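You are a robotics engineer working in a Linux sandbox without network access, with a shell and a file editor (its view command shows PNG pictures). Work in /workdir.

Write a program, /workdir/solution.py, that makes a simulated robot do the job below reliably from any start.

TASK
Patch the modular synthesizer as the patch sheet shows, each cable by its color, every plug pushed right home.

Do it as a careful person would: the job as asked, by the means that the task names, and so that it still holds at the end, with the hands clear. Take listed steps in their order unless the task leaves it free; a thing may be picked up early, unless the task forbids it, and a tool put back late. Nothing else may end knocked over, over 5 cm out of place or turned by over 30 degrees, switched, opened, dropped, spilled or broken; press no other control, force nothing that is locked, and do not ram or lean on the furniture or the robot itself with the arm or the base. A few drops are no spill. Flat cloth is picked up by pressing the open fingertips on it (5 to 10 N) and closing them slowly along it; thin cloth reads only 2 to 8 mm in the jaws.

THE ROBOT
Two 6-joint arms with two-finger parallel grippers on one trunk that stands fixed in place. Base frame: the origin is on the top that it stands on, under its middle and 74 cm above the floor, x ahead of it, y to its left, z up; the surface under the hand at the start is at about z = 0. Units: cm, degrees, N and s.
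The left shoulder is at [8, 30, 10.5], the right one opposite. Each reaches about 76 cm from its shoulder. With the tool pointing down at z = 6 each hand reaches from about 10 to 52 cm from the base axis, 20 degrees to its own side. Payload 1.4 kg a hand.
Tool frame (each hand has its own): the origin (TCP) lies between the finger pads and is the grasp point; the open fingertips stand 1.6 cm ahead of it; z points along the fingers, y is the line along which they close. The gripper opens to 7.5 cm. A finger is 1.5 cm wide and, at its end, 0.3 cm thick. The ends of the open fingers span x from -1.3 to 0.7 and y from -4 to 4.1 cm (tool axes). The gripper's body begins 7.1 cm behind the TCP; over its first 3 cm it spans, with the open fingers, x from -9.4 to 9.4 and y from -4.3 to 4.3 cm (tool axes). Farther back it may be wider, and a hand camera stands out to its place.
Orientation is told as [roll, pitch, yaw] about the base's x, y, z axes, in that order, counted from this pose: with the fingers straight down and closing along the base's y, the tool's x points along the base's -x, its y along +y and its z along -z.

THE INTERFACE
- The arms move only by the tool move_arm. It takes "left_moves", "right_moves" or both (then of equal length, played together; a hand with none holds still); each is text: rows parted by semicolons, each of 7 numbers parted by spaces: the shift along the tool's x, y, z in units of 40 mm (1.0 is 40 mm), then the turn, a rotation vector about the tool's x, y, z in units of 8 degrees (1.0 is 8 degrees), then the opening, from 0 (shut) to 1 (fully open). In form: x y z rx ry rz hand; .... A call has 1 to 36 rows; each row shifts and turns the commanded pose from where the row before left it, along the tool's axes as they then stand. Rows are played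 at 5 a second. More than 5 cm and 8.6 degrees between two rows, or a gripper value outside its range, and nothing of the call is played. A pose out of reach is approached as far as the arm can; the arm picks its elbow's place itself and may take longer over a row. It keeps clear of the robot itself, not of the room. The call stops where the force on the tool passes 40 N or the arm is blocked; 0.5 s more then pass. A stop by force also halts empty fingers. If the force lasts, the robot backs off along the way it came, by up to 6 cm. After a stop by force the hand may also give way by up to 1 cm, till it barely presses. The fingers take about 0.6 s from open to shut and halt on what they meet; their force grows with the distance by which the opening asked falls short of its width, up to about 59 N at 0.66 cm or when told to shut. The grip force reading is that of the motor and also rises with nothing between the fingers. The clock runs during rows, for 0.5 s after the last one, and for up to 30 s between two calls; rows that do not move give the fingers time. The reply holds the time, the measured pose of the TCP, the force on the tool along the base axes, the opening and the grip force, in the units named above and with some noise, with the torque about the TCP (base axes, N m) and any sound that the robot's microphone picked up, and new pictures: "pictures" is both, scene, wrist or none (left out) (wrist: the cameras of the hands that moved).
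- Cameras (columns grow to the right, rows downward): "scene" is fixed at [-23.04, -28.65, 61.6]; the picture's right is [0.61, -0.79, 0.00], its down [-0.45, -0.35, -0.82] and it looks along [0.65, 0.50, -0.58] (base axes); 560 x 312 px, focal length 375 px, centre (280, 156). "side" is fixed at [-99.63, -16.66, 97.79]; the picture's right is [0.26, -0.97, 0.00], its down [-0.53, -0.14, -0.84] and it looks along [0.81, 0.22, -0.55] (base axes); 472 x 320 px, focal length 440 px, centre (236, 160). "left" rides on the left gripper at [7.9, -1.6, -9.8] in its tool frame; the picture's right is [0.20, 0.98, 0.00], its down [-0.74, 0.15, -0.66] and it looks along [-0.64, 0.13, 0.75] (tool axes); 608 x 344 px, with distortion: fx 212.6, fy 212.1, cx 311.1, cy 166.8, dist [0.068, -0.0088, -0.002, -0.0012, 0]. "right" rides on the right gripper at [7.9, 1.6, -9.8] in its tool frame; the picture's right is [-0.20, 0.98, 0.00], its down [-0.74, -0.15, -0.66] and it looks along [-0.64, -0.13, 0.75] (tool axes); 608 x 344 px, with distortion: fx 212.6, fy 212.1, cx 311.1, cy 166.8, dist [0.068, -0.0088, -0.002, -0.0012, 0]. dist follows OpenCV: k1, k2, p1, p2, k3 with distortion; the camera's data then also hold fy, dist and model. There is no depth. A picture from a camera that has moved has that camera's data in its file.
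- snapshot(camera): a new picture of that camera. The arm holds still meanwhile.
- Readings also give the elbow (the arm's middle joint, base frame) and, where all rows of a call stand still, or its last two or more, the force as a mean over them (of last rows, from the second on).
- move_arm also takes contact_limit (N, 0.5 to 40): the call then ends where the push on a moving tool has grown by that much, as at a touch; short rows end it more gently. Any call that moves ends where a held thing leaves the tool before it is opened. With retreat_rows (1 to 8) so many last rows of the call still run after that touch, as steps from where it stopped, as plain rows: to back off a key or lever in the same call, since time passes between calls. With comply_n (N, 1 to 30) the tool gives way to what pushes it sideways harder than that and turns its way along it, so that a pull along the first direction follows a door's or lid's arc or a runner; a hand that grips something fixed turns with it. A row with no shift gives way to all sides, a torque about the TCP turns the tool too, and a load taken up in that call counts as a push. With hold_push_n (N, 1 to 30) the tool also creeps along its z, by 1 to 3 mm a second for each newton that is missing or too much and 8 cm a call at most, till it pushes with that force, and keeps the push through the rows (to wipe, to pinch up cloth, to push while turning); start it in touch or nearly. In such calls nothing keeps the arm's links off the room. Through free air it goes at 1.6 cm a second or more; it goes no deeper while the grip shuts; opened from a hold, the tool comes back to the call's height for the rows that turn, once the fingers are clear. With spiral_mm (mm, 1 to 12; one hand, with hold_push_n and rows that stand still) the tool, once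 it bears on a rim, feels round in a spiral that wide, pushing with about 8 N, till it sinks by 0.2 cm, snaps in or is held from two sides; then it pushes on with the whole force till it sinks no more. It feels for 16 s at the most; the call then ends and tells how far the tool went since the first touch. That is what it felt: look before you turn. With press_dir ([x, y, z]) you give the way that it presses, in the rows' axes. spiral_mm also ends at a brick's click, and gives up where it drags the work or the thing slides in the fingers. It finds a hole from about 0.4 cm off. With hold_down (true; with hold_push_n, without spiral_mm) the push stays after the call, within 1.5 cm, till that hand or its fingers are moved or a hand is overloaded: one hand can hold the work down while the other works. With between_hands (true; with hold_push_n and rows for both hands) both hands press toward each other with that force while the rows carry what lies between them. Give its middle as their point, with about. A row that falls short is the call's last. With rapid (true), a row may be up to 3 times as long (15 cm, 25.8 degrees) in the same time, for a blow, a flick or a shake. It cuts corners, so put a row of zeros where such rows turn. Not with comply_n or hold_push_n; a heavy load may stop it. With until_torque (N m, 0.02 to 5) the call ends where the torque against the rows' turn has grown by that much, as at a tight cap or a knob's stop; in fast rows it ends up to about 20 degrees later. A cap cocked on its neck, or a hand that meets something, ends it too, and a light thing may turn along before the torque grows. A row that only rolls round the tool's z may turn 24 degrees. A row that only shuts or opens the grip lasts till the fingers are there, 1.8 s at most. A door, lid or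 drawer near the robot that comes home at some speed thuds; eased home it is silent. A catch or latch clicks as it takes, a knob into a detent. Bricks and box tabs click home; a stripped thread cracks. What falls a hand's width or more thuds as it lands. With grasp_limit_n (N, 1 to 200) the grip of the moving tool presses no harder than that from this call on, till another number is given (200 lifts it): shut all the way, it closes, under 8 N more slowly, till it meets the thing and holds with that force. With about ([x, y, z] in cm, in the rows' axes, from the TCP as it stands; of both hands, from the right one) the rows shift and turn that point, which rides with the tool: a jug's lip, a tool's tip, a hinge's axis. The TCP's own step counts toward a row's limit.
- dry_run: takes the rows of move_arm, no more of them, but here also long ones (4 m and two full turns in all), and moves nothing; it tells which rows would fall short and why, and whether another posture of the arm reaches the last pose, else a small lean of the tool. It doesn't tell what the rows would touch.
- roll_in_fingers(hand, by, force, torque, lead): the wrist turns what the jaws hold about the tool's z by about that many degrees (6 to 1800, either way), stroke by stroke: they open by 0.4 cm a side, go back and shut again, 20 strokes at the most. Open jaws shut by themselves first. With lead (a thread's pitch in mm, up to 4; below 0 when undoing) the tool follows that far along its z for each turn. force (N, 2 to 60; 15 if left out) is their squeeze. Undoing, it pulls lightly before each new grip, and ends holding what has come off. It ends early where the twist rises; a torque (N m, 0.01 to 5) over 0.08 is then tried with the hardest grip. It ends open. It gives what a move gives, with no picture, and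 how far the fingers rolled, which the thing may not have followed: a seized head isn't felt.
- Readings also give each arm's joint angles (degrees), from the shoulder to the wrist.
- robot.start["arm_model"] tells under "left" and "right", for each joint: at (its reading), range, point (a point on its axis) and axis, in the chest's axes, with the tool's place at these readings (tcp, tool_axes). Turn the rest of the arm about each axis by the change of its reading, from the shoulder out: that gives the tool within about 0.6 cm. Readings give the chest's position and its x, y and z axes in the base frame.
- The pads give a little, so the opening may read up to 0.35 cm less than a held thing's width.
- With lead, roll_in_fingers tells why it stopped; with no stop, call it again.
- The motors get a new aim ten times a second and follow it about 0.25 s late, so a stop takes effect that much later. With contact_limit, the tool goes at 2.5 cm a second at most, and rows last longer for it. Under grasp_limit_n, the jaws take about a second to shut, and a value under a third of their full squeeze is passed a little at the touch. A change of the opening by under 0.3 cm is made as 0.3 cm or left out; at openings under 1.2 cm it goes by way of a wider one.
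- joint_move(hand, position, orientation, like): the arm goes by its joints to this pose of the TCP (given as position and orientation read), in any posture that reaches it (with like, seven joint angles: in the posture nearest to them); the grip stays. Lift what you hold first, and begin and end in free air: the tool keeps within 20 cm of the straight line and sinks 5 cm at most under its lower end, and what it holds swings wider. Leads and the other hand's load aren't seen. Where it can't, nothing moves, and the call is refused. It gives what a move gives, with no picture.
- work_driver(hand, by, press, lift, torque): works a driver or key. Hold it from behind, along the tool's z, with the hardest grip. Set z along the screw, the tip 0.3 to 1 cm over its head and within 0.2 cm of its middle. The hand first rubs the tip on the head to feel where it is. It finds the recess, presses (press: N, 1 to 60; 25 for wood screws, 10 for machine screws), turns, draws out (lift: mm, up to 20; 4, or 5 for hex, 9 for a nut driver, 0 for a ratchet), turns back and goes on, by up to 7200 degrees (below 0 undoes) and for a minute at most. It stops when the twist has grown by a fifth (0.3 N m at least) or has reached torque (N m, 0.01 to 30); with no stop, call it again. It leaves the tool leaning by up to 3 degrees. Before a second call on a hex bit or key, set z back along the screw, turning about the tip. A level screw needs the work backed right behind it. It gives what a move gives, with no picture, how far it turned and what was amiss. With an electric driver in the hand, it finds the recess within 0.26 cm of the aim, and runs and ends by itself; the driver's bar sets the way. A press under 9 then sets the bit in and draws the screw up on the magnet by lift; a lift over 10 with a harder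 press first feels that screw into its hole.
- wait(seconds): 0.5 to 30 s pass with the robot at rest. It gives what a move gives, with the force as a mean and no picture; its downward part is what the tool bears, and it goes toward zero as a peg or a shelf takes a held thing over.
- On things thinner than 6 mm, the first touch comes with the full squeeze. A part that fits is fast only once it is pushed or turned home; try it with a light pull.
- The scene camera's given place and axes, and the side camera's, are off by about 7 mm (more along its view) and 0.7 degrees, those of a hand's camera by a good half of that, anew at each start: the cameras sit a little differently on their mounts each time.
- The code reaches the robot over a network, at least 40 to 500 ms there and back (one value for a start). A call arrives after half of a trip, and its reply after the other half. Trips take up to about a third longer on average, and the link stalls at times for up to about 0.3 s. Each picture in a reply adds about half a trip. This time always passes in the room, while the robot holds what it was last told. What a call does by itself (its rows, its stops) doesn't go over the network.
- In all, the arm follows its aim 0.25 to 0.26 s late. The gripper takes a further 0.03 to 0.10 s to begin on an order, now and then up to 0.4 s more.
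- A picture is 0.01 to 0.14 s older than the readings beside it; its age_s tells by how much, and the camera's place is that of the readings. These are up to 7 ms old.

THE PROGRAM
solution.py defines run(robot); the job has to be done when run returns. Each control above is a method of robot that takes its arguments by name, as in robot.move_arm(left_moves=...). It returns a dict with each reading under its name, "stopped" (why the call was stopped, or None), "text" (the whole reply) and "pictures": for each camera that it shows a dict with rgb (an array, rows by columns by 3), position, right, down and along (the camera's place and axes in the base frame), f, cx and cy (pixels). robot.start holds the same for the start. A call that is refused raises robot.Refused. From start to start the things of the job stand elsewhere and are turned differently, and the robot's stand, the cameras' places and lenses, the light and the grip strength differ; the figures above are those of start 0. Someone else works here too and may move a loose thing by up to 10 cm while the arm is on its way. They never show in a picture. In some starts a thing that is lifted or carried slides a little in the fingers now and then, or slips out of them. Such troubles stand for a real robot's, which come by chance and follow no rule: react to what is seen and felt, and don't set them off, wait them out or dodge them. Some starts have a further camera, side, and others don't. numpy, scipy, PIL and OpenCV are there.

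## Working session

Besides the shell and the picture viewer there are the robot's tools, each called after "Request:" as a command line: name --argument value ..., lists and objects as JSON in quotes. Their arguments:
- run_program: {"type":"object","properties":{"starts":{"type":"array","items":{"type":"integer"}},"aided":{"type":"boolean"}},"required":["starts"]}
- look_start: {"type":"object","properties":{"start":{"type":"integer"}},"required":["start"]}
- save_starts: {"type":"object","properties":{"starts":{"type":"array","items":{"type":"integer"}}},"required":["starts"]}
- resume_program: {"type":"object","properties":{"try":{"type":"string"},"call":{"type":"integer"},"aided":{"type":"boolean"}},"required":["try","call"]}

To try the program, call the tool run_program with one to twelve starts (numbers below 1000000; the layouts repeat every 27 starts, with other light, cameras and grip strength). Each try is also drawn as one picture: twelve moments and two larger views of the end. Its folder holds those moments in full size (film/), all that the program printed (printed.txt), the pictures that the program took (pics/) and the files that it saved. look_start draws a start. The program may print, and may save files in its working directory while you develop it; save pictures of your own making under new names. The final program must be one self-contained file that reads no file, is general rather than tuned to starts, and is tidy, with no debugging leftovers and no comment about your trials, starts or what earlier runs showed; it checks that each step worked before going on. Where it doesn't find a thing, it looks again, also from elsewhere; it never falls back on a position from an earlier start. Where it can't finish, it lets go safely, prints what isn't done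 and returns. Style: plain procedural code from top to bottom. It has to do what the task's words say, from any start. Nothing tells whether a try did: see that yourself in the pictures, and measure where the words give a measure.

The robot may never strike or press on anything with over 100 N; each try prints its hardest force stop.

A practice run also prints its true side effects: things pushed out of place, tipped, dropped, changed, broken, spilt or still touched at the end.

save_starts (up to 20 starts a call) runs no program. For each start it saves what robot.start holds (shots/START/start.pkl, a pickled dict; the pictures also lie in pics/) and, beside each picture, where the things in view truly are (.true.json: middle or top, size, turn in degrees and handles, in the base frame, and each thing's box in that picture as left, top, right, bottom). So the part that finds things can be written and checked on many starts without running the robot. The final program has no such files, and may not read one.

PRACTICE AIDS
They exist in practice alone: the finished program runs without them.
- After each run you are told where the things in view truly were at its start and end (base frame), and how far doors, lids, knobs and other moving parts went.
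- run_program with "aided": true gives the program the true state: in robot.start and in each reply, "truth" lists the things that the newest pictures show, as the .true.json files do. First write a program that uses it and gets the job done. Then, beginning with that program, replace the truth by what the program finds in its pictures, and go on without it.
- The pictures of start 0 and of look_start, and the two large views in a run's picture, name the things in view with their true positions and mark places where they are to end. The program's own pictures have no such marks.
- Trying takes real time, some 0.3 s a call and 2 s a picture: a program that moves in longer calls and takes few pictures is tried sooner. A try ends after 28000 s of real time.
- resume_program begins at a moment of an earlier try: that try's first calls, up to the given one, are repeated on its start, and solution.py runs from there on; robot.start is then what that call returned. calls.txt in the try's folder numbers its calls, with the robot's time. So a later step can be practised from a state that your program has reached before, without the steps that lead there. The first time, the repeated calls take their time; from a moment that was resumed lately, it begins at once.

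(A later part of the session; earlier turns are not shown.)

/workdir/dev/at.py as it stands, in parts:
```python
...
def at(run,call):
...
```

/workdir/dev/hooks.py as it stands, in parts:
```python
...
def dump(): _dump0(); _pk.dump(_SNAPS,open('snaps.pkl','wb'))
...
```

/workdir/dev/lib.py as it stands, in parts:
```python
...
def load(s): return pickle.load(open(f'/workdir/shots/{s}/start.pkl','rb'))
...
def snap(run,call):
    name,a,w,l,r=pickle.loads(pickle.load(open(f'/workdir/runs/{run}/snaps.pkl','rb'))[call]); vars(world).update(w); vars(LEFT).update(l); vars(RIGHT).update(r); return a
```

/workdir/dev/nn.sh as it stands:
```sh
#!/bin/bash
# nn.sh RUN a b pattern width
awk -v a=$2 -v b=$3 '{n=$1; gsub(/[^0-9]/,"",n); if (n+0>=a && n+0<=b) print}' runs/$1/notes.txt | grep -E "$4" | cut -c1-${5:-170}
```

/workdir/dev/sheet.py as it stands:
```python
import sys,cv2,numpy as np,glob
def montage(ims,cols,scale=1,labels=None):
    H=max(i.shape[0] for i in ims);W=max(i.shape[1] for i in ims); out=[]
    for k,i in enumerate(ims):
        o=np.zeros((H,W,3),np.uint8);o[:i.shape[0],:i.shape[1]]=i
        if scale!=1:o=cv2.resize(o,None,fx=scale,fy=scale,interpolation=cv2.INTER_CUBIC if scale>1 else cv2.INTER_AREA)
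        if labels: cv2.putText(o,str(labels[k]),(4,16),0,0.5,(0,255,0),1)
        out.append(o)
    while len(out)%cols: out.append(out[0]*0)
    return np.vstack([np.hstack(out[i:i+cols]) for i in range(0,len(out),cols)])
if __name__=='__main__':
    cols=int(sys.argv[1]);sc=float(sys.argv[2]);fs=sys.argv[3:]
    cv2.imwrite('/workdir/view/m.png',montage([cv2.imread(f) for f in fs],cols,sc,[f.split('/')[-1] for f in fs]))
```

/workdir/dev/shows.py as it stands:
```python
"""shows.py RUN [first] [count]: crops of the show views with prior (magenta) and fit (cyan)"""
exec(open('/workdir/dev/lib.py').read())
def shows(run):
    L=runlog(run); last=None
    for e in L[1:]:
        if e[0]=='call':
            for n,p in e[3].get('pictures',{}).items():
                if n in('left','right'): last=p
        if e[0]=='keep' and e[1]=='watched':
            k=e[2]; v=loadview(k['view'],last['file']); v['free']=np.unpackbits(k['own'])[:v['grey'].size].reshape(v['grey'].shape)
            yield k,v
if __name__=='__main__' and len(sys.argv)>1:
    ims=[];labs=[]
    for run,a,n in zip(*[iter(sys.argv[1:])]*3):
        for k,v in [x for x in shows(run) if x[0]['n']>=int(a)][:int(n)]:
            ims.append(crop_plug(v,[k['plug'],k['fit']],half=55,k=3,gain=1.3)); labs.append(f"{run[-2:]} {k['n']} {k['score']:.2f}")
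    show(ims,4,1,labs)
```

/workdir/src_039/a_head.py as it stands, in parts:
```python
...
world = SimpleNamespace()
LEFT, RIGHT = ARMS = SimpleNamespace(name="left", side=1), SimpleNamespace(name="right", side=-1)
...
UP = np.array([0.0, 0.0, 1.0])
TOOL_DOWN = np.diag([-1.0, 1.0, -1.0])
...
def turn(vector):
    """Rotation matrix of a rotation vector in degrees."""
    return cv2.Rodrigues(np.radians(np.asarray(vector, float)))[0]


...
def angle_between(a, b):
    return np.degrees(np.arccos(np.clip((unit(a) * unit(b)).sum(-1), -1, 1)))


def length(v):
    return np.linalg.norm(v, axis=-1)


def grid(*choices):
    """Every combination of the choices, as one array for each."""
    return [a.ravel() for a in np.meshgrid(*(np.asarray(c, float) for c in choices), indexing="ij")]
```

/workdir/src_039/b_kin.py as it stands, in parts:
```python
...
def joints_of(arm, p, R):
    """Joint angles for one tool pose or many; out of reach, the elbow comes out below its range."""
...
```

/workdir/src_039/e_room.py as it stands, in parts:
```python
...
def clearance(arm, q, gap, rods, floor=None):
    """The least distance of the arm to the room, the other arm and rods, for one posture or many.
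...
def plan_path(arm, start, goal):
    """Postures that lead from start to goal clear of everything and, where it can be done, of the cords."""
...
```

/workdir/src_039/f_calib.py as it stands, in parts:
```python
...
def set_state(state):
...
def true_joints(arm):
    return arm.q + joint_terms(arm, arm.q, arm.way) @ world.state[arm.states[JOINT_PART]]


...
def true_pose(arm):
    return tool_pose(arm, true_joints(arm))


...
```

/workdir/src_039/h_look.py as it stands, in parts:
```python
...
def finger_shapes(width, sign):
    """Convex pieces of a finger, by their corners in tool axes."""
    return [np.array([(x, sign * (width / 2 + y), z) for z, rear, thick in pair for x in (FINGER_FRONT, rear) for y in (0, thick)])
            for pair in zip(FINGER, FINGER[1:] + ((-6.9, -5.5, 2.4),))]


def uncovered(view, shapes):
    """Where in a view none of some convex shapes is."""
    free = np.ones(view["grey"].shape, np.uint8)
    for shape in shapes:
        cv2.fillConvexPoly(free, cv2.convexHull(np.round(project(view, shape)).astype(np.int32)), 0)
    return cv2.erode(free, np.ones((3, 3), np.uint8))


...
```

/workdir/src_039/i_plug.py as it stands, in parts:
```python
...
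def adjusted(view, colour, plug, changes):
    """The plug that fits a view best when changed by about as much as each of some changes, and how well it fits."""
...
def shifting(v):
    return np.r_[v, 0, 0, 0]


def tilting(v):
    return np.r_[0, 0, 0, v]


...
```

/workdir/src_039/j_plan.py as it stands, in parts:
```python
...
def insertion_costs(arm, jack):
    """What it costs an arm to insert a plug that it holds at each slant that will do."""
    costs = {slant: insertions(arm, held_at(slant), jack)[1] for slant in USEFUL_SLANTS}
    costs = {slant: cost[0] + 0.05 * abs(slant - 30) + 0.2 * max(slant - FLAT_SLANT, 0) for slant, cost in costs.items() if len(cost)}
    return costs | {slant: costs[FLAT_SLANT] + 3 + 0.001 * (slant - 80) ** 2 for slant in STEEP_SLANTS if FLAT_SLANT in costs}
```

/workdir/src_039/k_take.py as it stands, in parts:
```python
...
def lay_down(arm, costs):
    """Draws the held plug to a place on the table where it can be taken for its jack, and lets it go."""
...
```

```bash
cd /workdir && cat > dev/t68.py <<'E'
import pickle,numpy as np
np.set_printoptions(suppress=True,precision=2,linewidth=200)
rows=pickle.load(open('/workdir/dev/rows67.pkl','rb'))
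A=np.array([r[3:] for r in rows if r[2]],float); df=A[:,1]-A[:,0]
for lo,hi in((-1,-.15),(-.15,0),(0,.15),(.15,.3),(.3,.45),(.45,.65),(.65,2)):
    m=(df>lo)&(df<=hi); print(lo,hi,m.sum(),'df',df[m].mean().round(2),'along',A[m,4].mean().round(2),A[m,4].std().round(2))
import re,glob
def vec(s): return np.array([float(x) for x in s.split()])
T=[]
for d in sorted(glob.glob('/workdir/runs/03[89]_start*')):
    if d.endswith('t26'): continue
    seq=[]
    for l in open(d+'/notes.txt'):
        if '] set_down' in l and 'rel' in l: seq.append(vec(re.search(r'rel \[([^\]]*)\]',l)[1]))
        elif '] find_jack' in l:
            if 'True' in l:
                for k,(r,o) in enumerate(zip(seq[1:],(0,.2,-.2,.4,-.4))): T.append((seq[-1][0]-o,k==len(seq)-2,r[0]-o,r[1],seq[-1][1]))
            seq=[]
        elif 'RAISED' in l: seq=[]
T=np.array(T,float)
for lo in np.arange(-.5,.7,.1):
    m=(T[:,0]>lo)&(T[:,0]<=lo+.1); print(f'{lo:.1f} n{m.sum()} ok {T[m,1].mean():.2f}',end=' | ')
f=T[:,1]==0; print('\nmiss end along',T[f,2].mean(),T[f,2].std(),'side',T[f,3].mean(),T[f,3].std())
E
python3 dev/t68.py
```

```text
-1 -0.15 16 df -0.26 along -0.26 0.29
-0.15 0 30 df -0.06 along -0.13 0.16
0 0.15 40 df 0.07 along 0.02 0.16
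0.15 0.3 30 df 0.21 along 0.09 0.13
0.3 0.45 28 df 0.38 along 0.23 0.16
0.45 0.65 21 df 0.53 along 0.39 0.19
0.65 2 8 df 0.83 along 0.38 0.27
-0.5 n12 ok 0.08 | -0.4 n12 ok 0.08 | -0.3 n21 ok 0.48 | -0.2 n36 ok 0.92 | -0.1 n42 ok 0.90 | -0.0 n43 ok 0.81 | 0.1 n43 ok 0.84 | 0.2 n35 ok 0.46 | 0.3 n24 ok 0.21 | 0.4 n18 ok 0.06 | 0.5 n9 ok 0.00 | 0.6 n10 ok 0.00 | 
miss end along 0.14349693251533743 0.16461717531220263 side 0.1668711656441718 0.22081700352527325
```

```bash
cd /workdir && dev/nn.sh 039_start25 535 745 'watched|set_down|take \[|find_jack|check_held|RAISED|locate|take_anew' 260 | sed 's/  */ /g; s/set_down \[right \[[^]]*\]//; s/(\[41.[0-9], -35.[0-9], 6.2\], [^)]*)//' | cut -c1-165
```

```text
[540 t1695] locate [white] -> [[ 28.13 -36.9 0.85 -0.84 -0.51 -0.18]] [, ([27.4, -37.0, 0.8], 123.0, 80)]
[545 t1711] check_held [right] -> None [-0.01 0.05 0.75 1. 0. 0.02] [, ([27.3, -36.9, 0.8], 123.0, 80)]
[546 t1714] take [<right s90 t11 c0.6 [ 28.13 -36.9 0.85 -0.84 -0.51 -0.18]> white] -> None [-0.01 0.05 0.75 1. 0. 0.02] 1.06
[555 t1736] check_held [right] -> None [ 0.05 0.03 1.25 0.82 -0. 0.57] [, ([21.3, -35.3, 1.1], 118.0, 107)]
[556 t1739] ## take_anew z4.8 al80 sd1 ht9 slant-71/89 w1.06 F0 g52 => z4.7 al106 sd-13 ht36 slant-143/55 w1.06 F-1 g52
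[561 t1765] watched 0.31 slant 55->77.4 along -0.38 face 0.55 tilt 8/2
[566 t1788] watched 0.38 slant 55->77.9 along -0.55 face 0.16 tilt 9/3
[575 t1814] check_held [right] -> None [ 0.01 0.09 1.24 0.82 -0. 0.57] [, ([20.7, -37.6, 0.9], 130.0, 101)]
[576 t1817] ## take_anew z12.1 al3 sd1 ht69 slant67/78 w1.06 F1 g52 => z4.3 al101 sd4 ht36 slant-137/55 w1.09 F-1 g52
[581 t1843] watched 0.81 slant 55->64.4 along -0.45 face 0.74 tilt 15/17
[583 t1847] check_held [right] -> None [-0.81 0.09 1.56 0.9 -0. 0.43] [, ([44.9, -45.6, 10.5], 61.0, 4)]
[586 t1854]  -22.54] -> [ 46.85 -46.4 5.6 ] rel [0.18 0.7 0.6 ] z7.6 al3 sd-0 [([45.7, -46.0, 7.6], 58.0, 3)]
[592 t1870]  -22.54] -> [ 46.71 -46.49 5.64] rel [0.09 0.56 0.64] z7.6 al2 sd-0 [([45.6, -46.0, 7.6], 60.0, 2)]
[598 t1887]  -22.54] -> [ 47.03 -46.69 5.64] rel [0.47 0.49 0.64] z7.6 al2 sd-0 [([45.8, -46.3, 7.6], 60.0, 2)]
[603 t1901]  -22.54] -> [ 46.43 -46.51 5.68] rel [-0.16 0.44 0.68] z7.6 al3 sd-0 [([45.3, -46.1, 7.6], 60.0, 3)]
[608 t1916]  -22.54] -> [ 47.09 -46.76 5.65] rel [0.54 0.45 0.65] z7.6 al2 sd-0 [([45.8, -46.4, 7.6], 59.0, 2)]
[611 t1927]  -22.54] -> [ 46.29 -46.61 5.64] rel [-0.25 0.3 0.64] z7.6 al2 sd-0 [([45.0, -46.3, 7.6], 59.0, 2)]
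[611 t1927] find_jack [right [in 9] -22.54] -> False
[617 t1954] watched 0.67 slant 64->54.9 along -0.97 face 0.51 tilt 15/4
[619 t1958] check_held [right] -> None [-1.92 0.14 1.61 0.82 -0. 0.58] [, ([44.3, -46.0, 10.3], 60.0, 11)]
[622 t1964]  -22.54] -> [ 47.41 -46.63 6.37] rel [0.78 0.71 1.37] z7.5 al11 sd-2 [([45.4, -46.0, 7.5], 58.0, 11)]
[622 t1964] find_jack [right [in 9] -22.54] -> False
[623 t1967] insert [right [in 9]] RAISED the plug did not find the jack
[623 t1967] plug_in [white [in 9]] RAISED the plug did not find the jack
[631 t1988] locate [white] -> [[ 27.55 -41.3 0.68 -0.98 0.17 0.06]] [, ([26.6, -41.3, 0.6], 81.0, 90)]
[636 t2001] check_held [right] -> None [-0.01 0.08 0.83 1. 0. 0.01] [, ([26.6, -41.3, 0.6], 81.0, 90)]
[637 t2004] take [<right s90 t3 c1.6 [ 27.55 -41.3 0.68 -0.98 0.17 0.06]> white] -> None [-0.01 0.08 0.83 1. 0. 0.01] 1.09
[646 t2028] check_held [right] -> None [ 0.3 0.11 1.45 0.81 -0. 0.58] [, ([20.9, -39.1, 0.9], 66.0, 102)]
[647 t2030] ## take_anew z4.2 al92 sd-0 ht5 slant-97/90 w1.09 F1 g52 => z4.0 al101 sd-4 ht35 slant-136/54 w1.09 F-1 g52
[652 t2059] watched 0.48 slant 54->74.0 along -0.62 face 0.43 tilt 4/4
[661 t2082] check_held [right] -> None [ 0.32 0.1 1.51 0.8 -0. 0.6 ] [, ([19.0, -38.0, 0.9], 62.0, 102)]
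[662 t2085] ## take_anew z12.5 al4 sd1 ht70 slant66/74 w1.09 F0 g52 => z4.3 al102 sd-10 ht38 slant-140/53 w1.06 F-0 g52
[667 t2111] watched 0.32 slant 53->73.5 along -0.41 face 0.69 tilt 3/5
[672 t2133] watched 0.41 slant 53->65.5 along -0.47 face 0.80 tilt 4/5
[674 t2137] check_held [right] -> None [-0.47 0.12 1.87 0.91 0. 0.41] [, ([45.2, -46.1, 11.1], 94.0, 0)]
[677 t2144]  -22.54] -> [ 47. -46.12 5.58] rel [0.22 1.01 0.58] z7.6 al1 sd0 [([45.9, -45.9, 7.6], 93.0, 1)]
[682 t2159]  -22.54] -> [ 46.79 -46.75 5.59] rel [0.27 0.35 0.59] z7.6 al1 sd0 [([45.7, -46.4, 7.6], 94.0, 1)]
[688 t2176]  -22.54] -> [ 47.01 -46.6 5.55] rel [0.42 0.56 0.55] z7.5 al3 sd1 [([45.8, -46.3, 7.5], 95.0, 3)]
[693 t2190]  -22.54] -> [ 46.61 -46.52 5.54] rel [0. 0.5 0.54] z7.5 al3 sd1 [([45.4, -46.0, 7.5], 94.0, 3)]
[698 t2205]  -22.54] -> [ 47.26 -46.7 5.53] rel [0.69 0.57 0.53] z7.5 al5 sd3 [([46.0, -46.2, 7.5], 95.0, 6)]
[701 t2217]  -22.54] -> [ 46.33 -46.47 5.5 ] rel [-0.27 0.43 0.5 ] z7.5 al6 sd3 [([45.1, -46.1, 7.5], 94.0, 7)]
[701 t2217] find_jack [right [in 9] -22.54] -> False
[707 t2244] watched 0.41 slant 66->70.9 along 0.03 face 0.04 tilt 1/1
[712 t2268] watched 0.50 slant 66->70.1 along -0.24 face 0.26 tilt 0/2
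[714 t2271] check_held [right] -> None [-0.73 0.1 2.05 0.94 0. 0.34] [, ([45.1, -46.2, 11.0], 94.0, 2)]
[717 t2278]  -22.54] -> [ 47.23 -46.3 5.74] rel [0.5 0.94 0.74] z7.6 al2 sd1 [([45.8, -45.8, 7.6], 94.0, 2)]
[721 t2292]  -22.54] -> [ 46.67 -46.52 5.76] rel [0.07 0.52 0.76] z7.6 al3 sd1 [([45.3, -46.0, 7.6], 96.0, 3)]
[725 t2305]  -22.54] -> [ 46.92 -46.78 5.75] rel [0.4 0.37 0.75] z7.6 al2 sd1 [([45.5, -46.3, 7.6], 95.0, 2)]
[728 t2316]  -22.54] -> [ 46.52 -46.71 5.77] rel [-0. 0.29 0.77] z7.6 al3 sd1 [([45.1, -46.2, 7.6], 94.0, 3)]
[732 t2329]  -22.54] -> [ 46.97 -47.07 5.73] rel [0.55 0.12 0.73] z7.5 al3 sd1 [([45.5, -46.6, 7.5], 95.0, 3)]
[735 t2341]  -22.54] -> [ 46.33 -46.39 5.73] rel [-0.3 0.51 0.73] z7.6 al3 sd1 [([44.9, -46.0, 7.6], 94.0, 3)]
[735 t2341] find_jack [right [in 9] -22.54] -> False
[736 t2343] insert [right [in 9]] RAISED the plug did not find the jack
[736 t2343] plug_in [white [in 9]] RAISED the plug did not find the jack
[737 t2346] lay_down [right dict] RAISED found no free way
```

```bash
cd /workdir && f(){ dev/nn.sh $1 $2 $3 'STOP|heard|watched|set_down|take \[|find_jack|RAISED|locate|##' 300 | sed 's/  */ /g; s/set_down \[[a-z]* \[[^]]*\]//' | cut -c1-${4:-190}; echo; }; f 039_start41 20 62; f 039_start41 315 333; f 039_start23 127 140 230; f 039_start37 306 320 230
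```

```text
[22 t78] take [<right s90 t0 c1.8 [28.66 -0.19 0.6 -0.34 -0.94 0. ]> yellow] -> None [-0.09 0.37 1.04 1. 0. 0.01] 1.07
[26 t90] ## bear z0.6 al-91 sd-1 ht1 slant90/89 w1.12 F2 g15 => z1.0 al-107 sd-7 ht34 slant73/89 w1.12 F6 g14
[32 t100] ## take_anew z3.7 al-91 sd-2 ht2 slant89/89 w1.07 F-1 g59 => z4.2 al-91 sd-1 ht35 slant56/56 w1.05 F0 g59
[35 t114] watched 0.76 slant 56->57.9 along 0.06 face 1.16 tilt 47/46
[40 t124]  46.12] -> [32.63 -7.35 5.61] rel [0.56 1.04 0.61] z7.6 al-1 sd-0 [([33.3, -8.3, 7.6], -42.0, 1)]
[46 t139]  46.12] -> [33.08 -8.32 5.6 ] rel [0.16 0.04 0.6 ] z7.6 al-1 sd-0 [([33.7, -9.2, 7.6], -42.0, 1)]
[51 t152]  46.12] -> [33.16 -8.16 5.13] rel [0.33 0.1 0.13] z7.6 al-0 sd-0 [([33.7, -8.9, 7.6], -41.0, 0)]
[51 t152] find_jack [right [out 0] 46.12] -> True
[53 t158] ## bear z7.6 al-0 sd-0 ht57 slant57/57 w1.1 F1 g16 => z7.6 al-3 sd-0 ht56 slant59/57 w1.1 F12 g16
[55 t163] ## bear z7.6 al-3 sd-0 ht57 slant60/57 w1.1 F1 g16 => z6.8 al-39 sd-1 ht20 slant59/57 w1.1 F-0 g15
[58 t170] ## bear z6.8 al-39 sd-2 ht21 slant59/20 w1.1 F-0 g29 => z3.8 al-50 sd-2 ht10 slant60/20 w1.1 F-1 g29
[59 t175] ## bear z3.8 al-50 sd-2 ht10 slant60/20 w1.1 F-1 g29 => z1.5 al-56 sd-2 ht4 slant60/20 w1.1 F4 g29
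[60 t175] STOP stopped in row 4 (right hand): the force on the tool passed its limit at 52 N (the readings are from after the stop); the commanded pose is now the measured one []
[61 t177] push_in [right [out 0]] RAISED the plug is not in the jack
[61 t177] ## push_in z6.8 al-39 sd-2 ht20 slant59/20 w1.1 F-0 g16 RAISED the plug is not in the jack
[61 t177] plug_in [yellow [out 0]] RAISED the plug is not in the jack

[316 t845] take [<right s61 t36 c18.9 [ 68.84 -48.83 0.6 -0.18 -0.98 0. ]> blue] -> None [ 0.23 0.19 1.44 0.93 -0. 0.37] 1.0
[319 t860] watched 0.79 slant 68->65.4 along -0.22 face 0.53 tilt 28/31
[325 t870]  22.12] -> [ 43.99 -17.69 5.21] rel [0.54 1.22 0.21] z7.5 al-5 sd-2 [([44.6, -17.5, 7.5], -44.0, 5)]
[329 t882]  22.12] -> [ 43.87 -19.37 4.72] rel [-0.23 -0.27 -0.28] z7.1 al-3 sd-1 [([44.7, -18.7, 7.1], -47.0, 3)]
[329 t882] find_jack [right [out 4] 22.12] -> True
[331 t884] STOP stopped in row 17 (right hand): the held thing left the tool; the commanded pose is now the measured one []
[331 t888] ## bear z7.1 al-3 sd-1 ht64 slant67/64 w1.05 F1 g16 RAISED the arm was stopped
[331 t888] plug_in [blue [out 4]] RAISED the arm was stopped

[130 t363] locate [red] -> [[65.32 51.97 0.6 -0.9 0.43 0. ] [63.75 48.5 0.6 -0.91 0.42 0. ]] [([64.9, 52.2, 0.6], -114.0, 90), ([63.3, 48.7, 0.6], -114.0, 90)]
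[135 t375] STOP stopped in row 1 (left hand): the force on the tool passed its limit at 40 N (the readings are from after the stop); the commanded pose is now the measured one []
[137 t380] take [<left s130 t40 c4.8 [63.75 48.5 0.6 -0.91 0.42 0. ]> red] -> None [ 0.69 0.2 1.05 0.77 0. -0.64] 1.01
[139 t385] STOP stopped in row 6 (left hand): the force on the tool passed its limit at 40 N (the readings are from after the stop); the commanded pose is now the measured one []
[139 t387] ## take_anew z3.6 al-90 sd-0 ht40 slant130/130 w1.01 F1 g59 RAISED the arm was stopped
[139 t387] plug_in [red [out 2]] RAISED the arm was stopped

[309 t974] locate [green] -> [[ 28.3 -22.76 0.71 -0.83 -0.55 -0.08]] [([41.4, -15.5, 6.2], -74.0, 1), ([27.8, -22.6, 0.7], 125.0, 84)]
[315 t990] take [<right s90 t4 c1.3 [ 28.3 -22.76 0.71 -0.83 -0.55 -0.08]> green] -> None [ 0.16 0. 0.85 1. -0. 0.01] 1.06
[319 t997] STOP stopped in row 3 (right hand): the force on the tool passed its limit at 40 N (the readings are from after the stop); the commanded pose is now the measured one []
[319 t998] ## bear z1.0 al88 sd0 ht0 slant-88/89 w1.09 F0 g13 RAISED the arm was stopped
[319 t998] ## take_anew z4.4 al85 sd3 ht4 slant-81/89 w1.06 F0 g52 RAISED the arm was stopped
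[319 t998] plug_in [green [in 6]] RAISED the arm was stopped
```

```bash
cd /workdir/dev && cat > t69.py <<'E'
exec(open('/workdir/dev/lib.py').read())
for run,call,a in (('039_start22',117,'right'),('039_start25',750,'left'),('039_start24',35,'left')):
    L=pickle.load(open(f'/workdir/runs/{run}/log.pkl','rb')); S=L[0][1]
    if call==117: print(S['arm_model']['left']['range'])
    arm=SimpleNamespace(base=np.array([6,30*(1 if a=='left' else -1),10.5]),axes=np.eye(3))
    p=np.array(S[a+'_position']); R=Rotation.from_euler('xyz',S[a+'_orientation'],degrees=True).as_matrix()@TOOL_DOWN
    for n,e in enumerate([e for e in L[1:] if e[0]=='call'],1):
        if e[1]=='joint_move' and e[2]['hand']==a: p=np.array(e[2]['position']); R=Rotation.from_euler('xyz',e[2]['orientation'],degrees=True).as_matrix()@TOOL_DOWN
        if a+'_moves' in e[2]:
            Q=[joints_of(arm,p,R)]
            for row in e[2][a+'_moves'].split(';'):
                x=np.array(row.split(),float); p=p+R@x[:3]*4; R=R@turn(x[3:6]*8); Q.append(joints_of(arm,p,R))
            if n==call:
                Q=np.array(Q); print(run,len(Q),Q[:,3].round(0)[:32]); print(Q[:2],e[3][a+'_joint angles']); break
E
python3 t69.py
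```

```text
[[-148.0, 173.0], [-88.0, 118.0], [0.0, 0.0], [2.0, 175.0], [-88.0, 88.0], [2.0, 178.0], [-118.0, 118.0]]
039_start22 32 [12. 13. 16. 19. 22. 26. 29. 32. 35. 38. 41. 44. 47. 50. 54. 57. 60. 63. 66. 69. 72. 75. 79. 82. 85. 88. 85. 81. 78. 78. 78. 79.]
[[-75.44 -11.85  48.83  12.27   1.48   2.88]
 [-76.69 -12.45  48.6   13.03   1.25   3.57]] [94.0, -33.4, 0.0, 94.5, 86.4, 116.8, 0.2]
039_start25 22 [82. 83. 84. 84. 84. 85. 85. 85. 86. 86. 86. 87. 87. 87. 88. 88. 86. 82. 78. 78. 78. 79.]
[[-77.18 -30.29 125.44  82.17   8.49 -24.34]
 [-76.98 -29.32 124.82  83.44   9.89 -25.36]] [46.0, 10.3, 0.0, 115.8, 86.8, 34.7, 70.7]
039_start24 2 [69. 69.]
[[  0.59  34.07 103.26  68.73 -24.76  42.14]
 [  0.59  34.07 103.26  68.73 -24.76  42.14]] [-0.3, 32.6, 0.0, 102.8, 72.9, 116.7, -42.2]
```

```bash
cd /workdir/dev && python3 shows.py 039_start21 280 3 039_start24 645 3 039_start27 1146 3 039_start41 420 3; cd ..; dev/nn.sh 039_start21 466 472 'refit|##|RAISED' 200;  dev/nn.sh 039_start25 400 420 'locate|choose|RAISED' 250; dev/nn.sh 039_start27 1140 1156 'refit|##|RAISED|watched|check_held' 200 | sed 's/  */ /g'
```

```text
[466 t1284] ## bear z1.0 al-90 sd-0 ht1 slant91/90 w1.12 F0 g14 => z1.1 al-108 sd6 ht32 slant76/90 w1.12 F4 g14
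[467 t1285] refit_plug [view- white [ 31.94 -16.79   0.6   -0.87   0.5    0.  ] [0. 0. 1.]] -> [[ 31.46 -16.7    0.6   -0.95   0.3    0.  ] 0.73]
[468 t1289] refit_plug [view- white [ 31.46 -16.7    0.6   -0.95   0.3    0.  ] [0. 0. 1.]] -> [[ 31.16 -16.8    0.6   -1.     0.01   0.  ] 0.70]
[471 t1295] close_on [right [ 31.16 -16.8    0.6   -1.     0.01   0.  ] True] RAISED a pose is out of reach
[471 t1295] ## take_anew z5.4 al-55 sd-7 ht35 slant90/90 w1.07 F-2 g54 RAISED a pose is out of reach
[471 t1295] plug_in [white [in 9]] RAISED a pose is out of reach
[407 t1274] locate [blue] -> [[ 39.36 -42.45   0.76   0.    -0.99   0.12]] [([38.7, -42.6, 0.8], 36.0, 96), ([41.4, -28.1, 6.2], -82.0, 1)]
[407 t1274] choose_grasp [[[ 39.36 -42.45   0.76   0.    -0.99   0.12]] blue dict 0.00] RAISED the plug is out of reach
[407 t1274] plug_in [blue [in 8]] RAISED the plug is out of reach
[413 t1289] locate [blue] -> [[ 39.29 -42.42   0.74   0.02  -0.99   0.1 ]] [([38.7, -42.6, 0.8], 36.0, 96), ([41.4, -28.1, 6.2], -82.0, 1)]
[413 t1289] choose_grasp [[[ 39.29 -42.42   0.74   0.02  -0.99   0.1 ]] blue dict 0.60] RAISED the plug is out of reach
[413 t1289] plug_in [blue [in 8]] RAISED the plug is out of reach
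[419 t1304] locate [blue] -> [[ 39.25 -42.46   0.6    0.11  -0.99   0.  ]] [([38.7, -42.6, 0.8], 36.0, 96), ([41.4, -28.1, 6.2], -82.0, 1)]
[419 t1304] choose_grasp [[[ 39.25 -42.46   0.6    0.11  -0.99   0.  ]] blue dict 1.20] -> <right s80 t18 c18.0 [ 39.25 -42.46   0.6    0.11  -0.99   0.  ]>
[1140 t2920] refit_plug [view- blue [19.14 20.58 0.6 -0.97 -0.26 0. ] [0. 0. 1.]] -> [[19.19 20.48 0.6 -0.99 -0.12 0. ] 0.61]
[1141 t2922] refit_plug [view- blue [19.19 20.48 0.6 -0.99 -0.12 0. ] [0. 0. 1.]] -> [[19.26 20.74 0.6 -1. 0. 0. ] 0.55]
[1144 t2927] check_held [left] -> None [-0.34 -0. 0.98 0.8 0. 0.59] [([39.5, 15.1, 6.2], 1.0, 0), ([22.0, 21.1, 0.6], 90.0, 90)]
[1145 t2929] ## take_anew z4.3 al90 sd1 ht2 slant-92/88 w1.06 F-2 g59 => z3.8 al90 sd-3 ht36 slant-126/53 w1.04 F-1 g60
[1148 t2944] watched 0.19 slant 53->62.0 along -0.44 face -0.46 tilt 27/26
[1151 t2955] watched 0.16 slant 53->60.7 along -0.91 face -0.49 tilt 26/26
[1154 t2965] watched 0.17 slant 54->58.0 along -0.25 face -0.34 tilt 25/26
[1154 t2965] size_up RAISED the plug is not to be seen in the fingers
[1154 t2965] insert [left [in 8]] RAISED the plug is not to be seen in the fingers
[1154 t2965] plug_in [blue [in 8]] RAISED the plug is not to be seen in the fingers
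```

View /workdir/view/m.png

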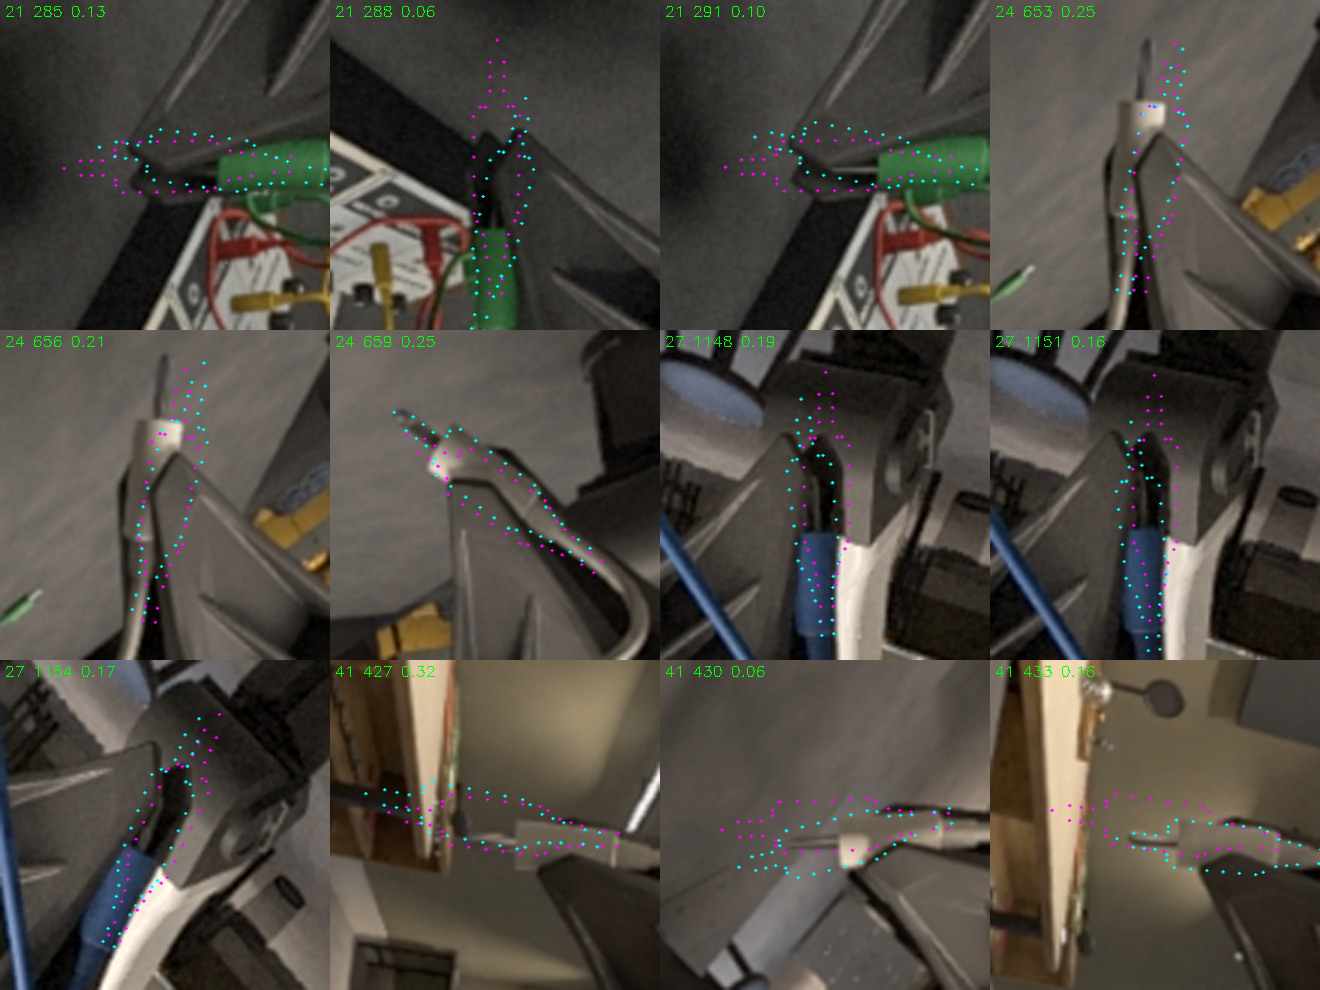

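```bash
cd /workdir
ls runs/039_start20 | head -20; head -c 900 runs/039_start20/calls.txt; echo; cat runs/039_start20/pics/003_left.json | head -c 700; du -sh runs; df -h . | tail -1
```

```text
calls.txt
film
film.png
log.pkl
notes.txt
pics
printed.txt
snaps.pkl
solution.py
1 6.2 s move_arm
2 9.8 s move_arm
3 12.7 s move_arm
4 19.1 s move_arm
5 27.1 s move_arm
6 28.7 s move_arm
7 34.9 s move_arm
8 38.2 s move_arm
9 41.1 s move_arm
10 44.1 s move_arm
11 49.9 s move_arm
12 57.1 s move_arm
13 64.9 s move_arm
14 70.3 s move_arm
15 70.7 s snapshot
16 70.8 s snapshot
17 71.4 s snapshot
18 71.8 s snapshot
19 72.0 s snapshot
20 77.5 s move_arm
21 78.9 s move_arm
22 84.5 s move_arm
23 89.0 s move_arm
24 94.2 s move_arm
25 96.5 s move_arm
26 100.5 s move_arm
27 102.8 s move_arm
28 106.9 s move_arm
29 113.2 s move_arm
30 115.3 s move_arm
31 117.3 s move_arm
32 118.5 s move_arm
33 119.5 s move_arm
34 121.9 s move_arm
35 126.6 s move_arm
36 133.4 s move_arm
37 140.3 s move_arm
38 140.3 s snapshot
39 143.0 s move_arm
40 145.2 s move_arm
41 146.8 s move_arm
42 149.2 s move_arm
43 150.2 s move_arm
44 152.2 s move_arm
45 154.0 s move_arm
46 161.0 s move_arm
47 162.2 s move_
{"position": [35.02, -10.8, 30.18], "right": [-0.6038, 0.5241, -0.6006], "down": [0.5096, 0.8332, 0.2147], "along": [0.6129, -0.1765, -0.7702], "f": 212.6, "cx": 311.1, "cy": 166.8, "fy": 212.1, "dist": [0.068, -0.0088, -0.002, -0.0012, 0], "model": "radial", "age_s": 0.097}4.3G	runs
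/dev/vda        252G  5.9G   76G   8% /
```

```bash
cd /workdir && grep -h "lay_down" runs/039*/notes.txt | grep RAISED | sed 's/.*RAISED//' | sort | uniq -c; grep -h "lay_down" runs/039*/notes.txt | grep -vc RAISED; grep -c "lay_down.*RAISED" runs/039*/notes.txt | grep -v ":0"; cat > dev/t70.py <<'E'
exec(open('/workdir/dev/at.py').read())
# sink statistics: truth, calibrated, raw
import os
out=[]
for d in sorted(glob.glob('/workdir/runs/03[89]_start*')):
    if d.endswith('t26'): continue
    L=[e for e in pickle.load(open(d+'/log.pkl','rb'))[1:] if e[0]=='call']; prev=None
    for l in open(d+'/notes.txt'):
        if '] set_down' in l and 'rel' in l:
            n=int(re.match(r'\[(\d+)',l)[1]); a=re.search(r'set_down \[(\w+)',l)[1]; est=float(re.search(r'rel \[([^\]]*)\]',l)[1].split()[2]); z=re.search(r'\] z(\S+) al',l)
            r=L[n-1][3]
            if 'clock' not in r or not z: prev=None; continue
            R=Rotation.from_euler('xyz',r[a+'_orientation'],degrees=True).as_matrix()@TOOL_DOWN
            raw=(np.array(r[a+'_position'])+R@[2.3,0,2.6])[2]; now=np.array([float(z[1]),est,raw])
            if prev is not None: out.append((d[-2:],n,*(prev-now)))
            prev=now
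        elif '] find_jack' in l or 'RAISED' in l: prev=None
A=np.array([o[2:] for o in out]); sunk=A[:,0]>0.15
print(len(A),sunk.sum())
for k,n in((1,'est'),(2,'raw')): print(n,'sunk',np.percentile(A[sunk,k],[0,1,5,20,50,95]),'not',np.percentile(A[~sunk,k],[1,5,50,95,99,100]))
for o in out:
    if (o[2]>0.15)!=(o[3]>0.2) or (o[2]>0.15)!=(o[4]>0.15): print(o[:2],np.array(o[2:]),end='; ')
E
python3 dev/t70.py
```

```text
      1  found no free way
      1  the arm was stopped
89
runs/039_start22/notes.txt:1
runs/039_start25/notes.txt:1
480 192
est sunk [0.1  0.1  0.13 0.37 0.44 0.74] not [-0.14 -0.11  0.    0.07  0.15  0.47]
raw sunk [0.06 0.07 0.12 0.36 0.45 0.75] not [-0.14 -0.09  0.    0.07  0.12  0.19]
('11', 148) [0.2  0.12 0.07]; ('12', 536) [0.1  0.16 0.19]; ('15', 36) [0.2  0.1  0.08]; ('16', 188) [0.2  0.15 0.17]; ('16', 256) [0.2  0.11 0.06]; ('16', 447) [0.2  0.1  0.06]; ('t9', 388) [0.2  0.17 0.13]; ('23', 256) [0.2 0.1 0.1]; ('25', 388) [0.2  0.1  0.12]; ('25', 454) [0.2  0.14 0.11]; ('27', 56) [0.2  0.12 0.09]; ('27', 415) [0.2  0.14 0.13]; ('27', 881) [0.2  0.12 0.14]; ('27', 1084) [0.2  0.15 0.17]; ('37', 185) [0.2  0.11 0.17]; ('37', 526) [0.2  0.13 0.1 ]; ('41', 51) [ 0.    0.47 -0.  ]; ('42', 161) [0.2  0.14 0.12]; ('42', 403) [0.2  0.12 0.1 ]; 
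```

```bash
cd /workdir/dev && cat > t71.py <<'E'
exec(open('/workdir/dev/at.py').read())
at('039_start25',737); arm=RIGHT; arm.held=np.array([-0.73,0.1,2.05,0.94,0,0.34]); arm.gap=0
print(arm.q,true_pose(arm)[0],arm.parked,LEFT.parked,LEFT.q,arm.taken_as.round(2))
def travel(arm,goals,picture=False):
    print('goals',len(goals)); 
    for g in goals[:4]:
        print(g,clearance(arm,g,arm.width,[]),plan_path(arm,true_joints(arm),g) is not None)
    raise RuntimeError
costs={a.name: insertion_costs(a,('in',9)) for a in ARMS}; print(costs)
try: lay_down(arm,costs)
except RuntimeError: pass
E
python3 t71.py
```

```text
[-21.56 -20.37 139.29  -8.65   0.85  -2.85] [ 41.61 -44.6   16.49] False True [ 74.57 -11.96  49.45  11.85  -0.3    2.24] [[-0.76  0.36 -0.55]
 [ 0.29  0.93  0.21]
 [ 0.58 -0.   -0.81]]
{'left': {}, 'right': {12: np.float64(1.5644756867511136), 20: np.float64(1.253828765619359), 28: np.float64(0.9494752613139094), 36: np.float64(1.250317717963765), 44: np.float64(1.7502658665487973), 50: np.float64(2.0782055844279337), 56: np.float64(2.4056879880599222), 61: np.float64(3.6777239121336214), 70: np.float64(5.505687988059922), 80: np.float64(5.405687988059922), 90: np.float64(5.505687988059922), 100: np.float64(5.805687988059923), 110: np.float64(6.305687988059923), 120: np.float64(7.005687988059922), 130: np.float64(7.905687988059922)}}
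goals 0
```

```bash
cd /workdir/dev && cat > t72.py <<'E'
import sys; sys.argv=sys.argv[:1]
exec(open('/workdir/dev/shows.py').read())
import os
world.dice=np.random.default_rng(0)
def measure(k,view,spreads,follow):
    (p,R),plug=k['pose'],k['plug']; face=np.cross(plug[3:],R[:,1])
    near=finger_shapes(k['width'],np.sign((view['p']-p)@R[:,1])); shift=np.zeros(3); fit=plug
    for spread in spreads:
        view['free']=k['base']*uncovered(view,[p+shift+s@R.T for s in near])
        fit,score=adjusted(view,k['colour'],fit,[shifting(spread*plug[3:]),shifting(spread*face),tilting(spread/3*face if spread<.3 else .2*face)])
        shift=follow*(fit-plug)[:3]
    return fit,score
res=[]
for d in sorted(glob.glob('/workdir/runs/039_start*')):
    if d.endswith('26') or d.endswith('19'): continue
    run=os.path.basename(d); S=pickle.load(open(d+'/snaps.pkl','rb')); snap(run,min(S))
    for k,v in shows(run):
        if not k['truth'] or length(np.array(k['truth'][0])-k['fit'][:3])>4: continue
        set_state(k['state']); world.balance=k['balance']; h=LEFT if v['name']=='left' else RIGHT
        palm=np.column_stack(grid((-4,1.2),np.linspace(-4.7,4.7,7),(-6.,-8.5)))
        k['base']=uncovered(dict(v,p=h.mount[0],R=h.mount[1]),[palm,*finger_shapes(.3,1),*finger_shapes(.3,-1)])
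        r=[(k['fit'],k['score']),measure(k,v,(.6,),0),measure(k,v,(.6,.25),.7),measure(k,v,(.6,.25),1)]
        res.append((run[-2:],k['n'],k['colour'],k['truth'][2],[(angle_between(f[3:],-UP),s) for f,s in r]))
pickle.dump(res,open('res72.pkl','wb'))
for white in (False,True):
    A=np.array([[(t-r[3],s) for t,s in r[4]] for r in res if (r[2]=='white')==white and r[3]>8]); print('white',white,len(A))
    for j in range(4):
        ok=A[:,j,1]>.45; e=np.abs(A[ok,j,0]); print(j,'pass',ok.sum(),'med',np.median(e).round(2),'>3:',(e>3).sum(),'>6:',(e>6).sum(),'| .3-.45',np.abs(A[(A[:,j,1]>.3)&~ok,j,0]).round(0),'low',(A[:,j,1]<=.3).sum())
E
time python3 t72.py
```

```text
white False 110
0 pass 90 med 0.45 >3: 1 >6: 0 | .3-.45 [0. 1. 1. 0. 1. 0. 1. 0. 2. 3. 2.] low 9
1 pass 92 med 0.44 >3: 1 >6: 0 | .3-.45 [2. 2. 0. 1. 1. 1. 1. 0. 1. 0. 2. 3.] low 6
2 pass 100 med 0.43 >3: 1 >6: 0 | .3-.45 [2. 2. 0. 0. 2. 2. 0. 0.] low 2
3 pass 98 med 0.47 >3: 2 >6: 0 | .3-.45 [2. 2. 3. 1. 1. 1. 1. 1. 0. 0.] low 2
white True 38
0 pass 22 med 0.33 >3: 1 >6: 0 | .3-.45 [1. 0. 1. 1. 0. 2. 4. 6. 6. 5. 1.] low 5
1 pass 23 med 0.4 >3: 1 >6: 0 | .3-.45 [1. 0. 1. 0. 3. 4. 1. 6. 6. 1.] low 5
2 pass 23 med 0.41 >3: 1 >6: 0 | .3-.45 [1. 0. 0. 3. 5. 1. 6. 5. 1. 1. 2.] low 4
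3 pass 23 med 0.52 >3: 1 >6: 0 | .3-.45 [1. 1. 1. 0. 3. 5. 6. 7. 6. 1. 3.] low 4
real	0m23.173s
user	0m17.187s
sys	0m0.536s
```

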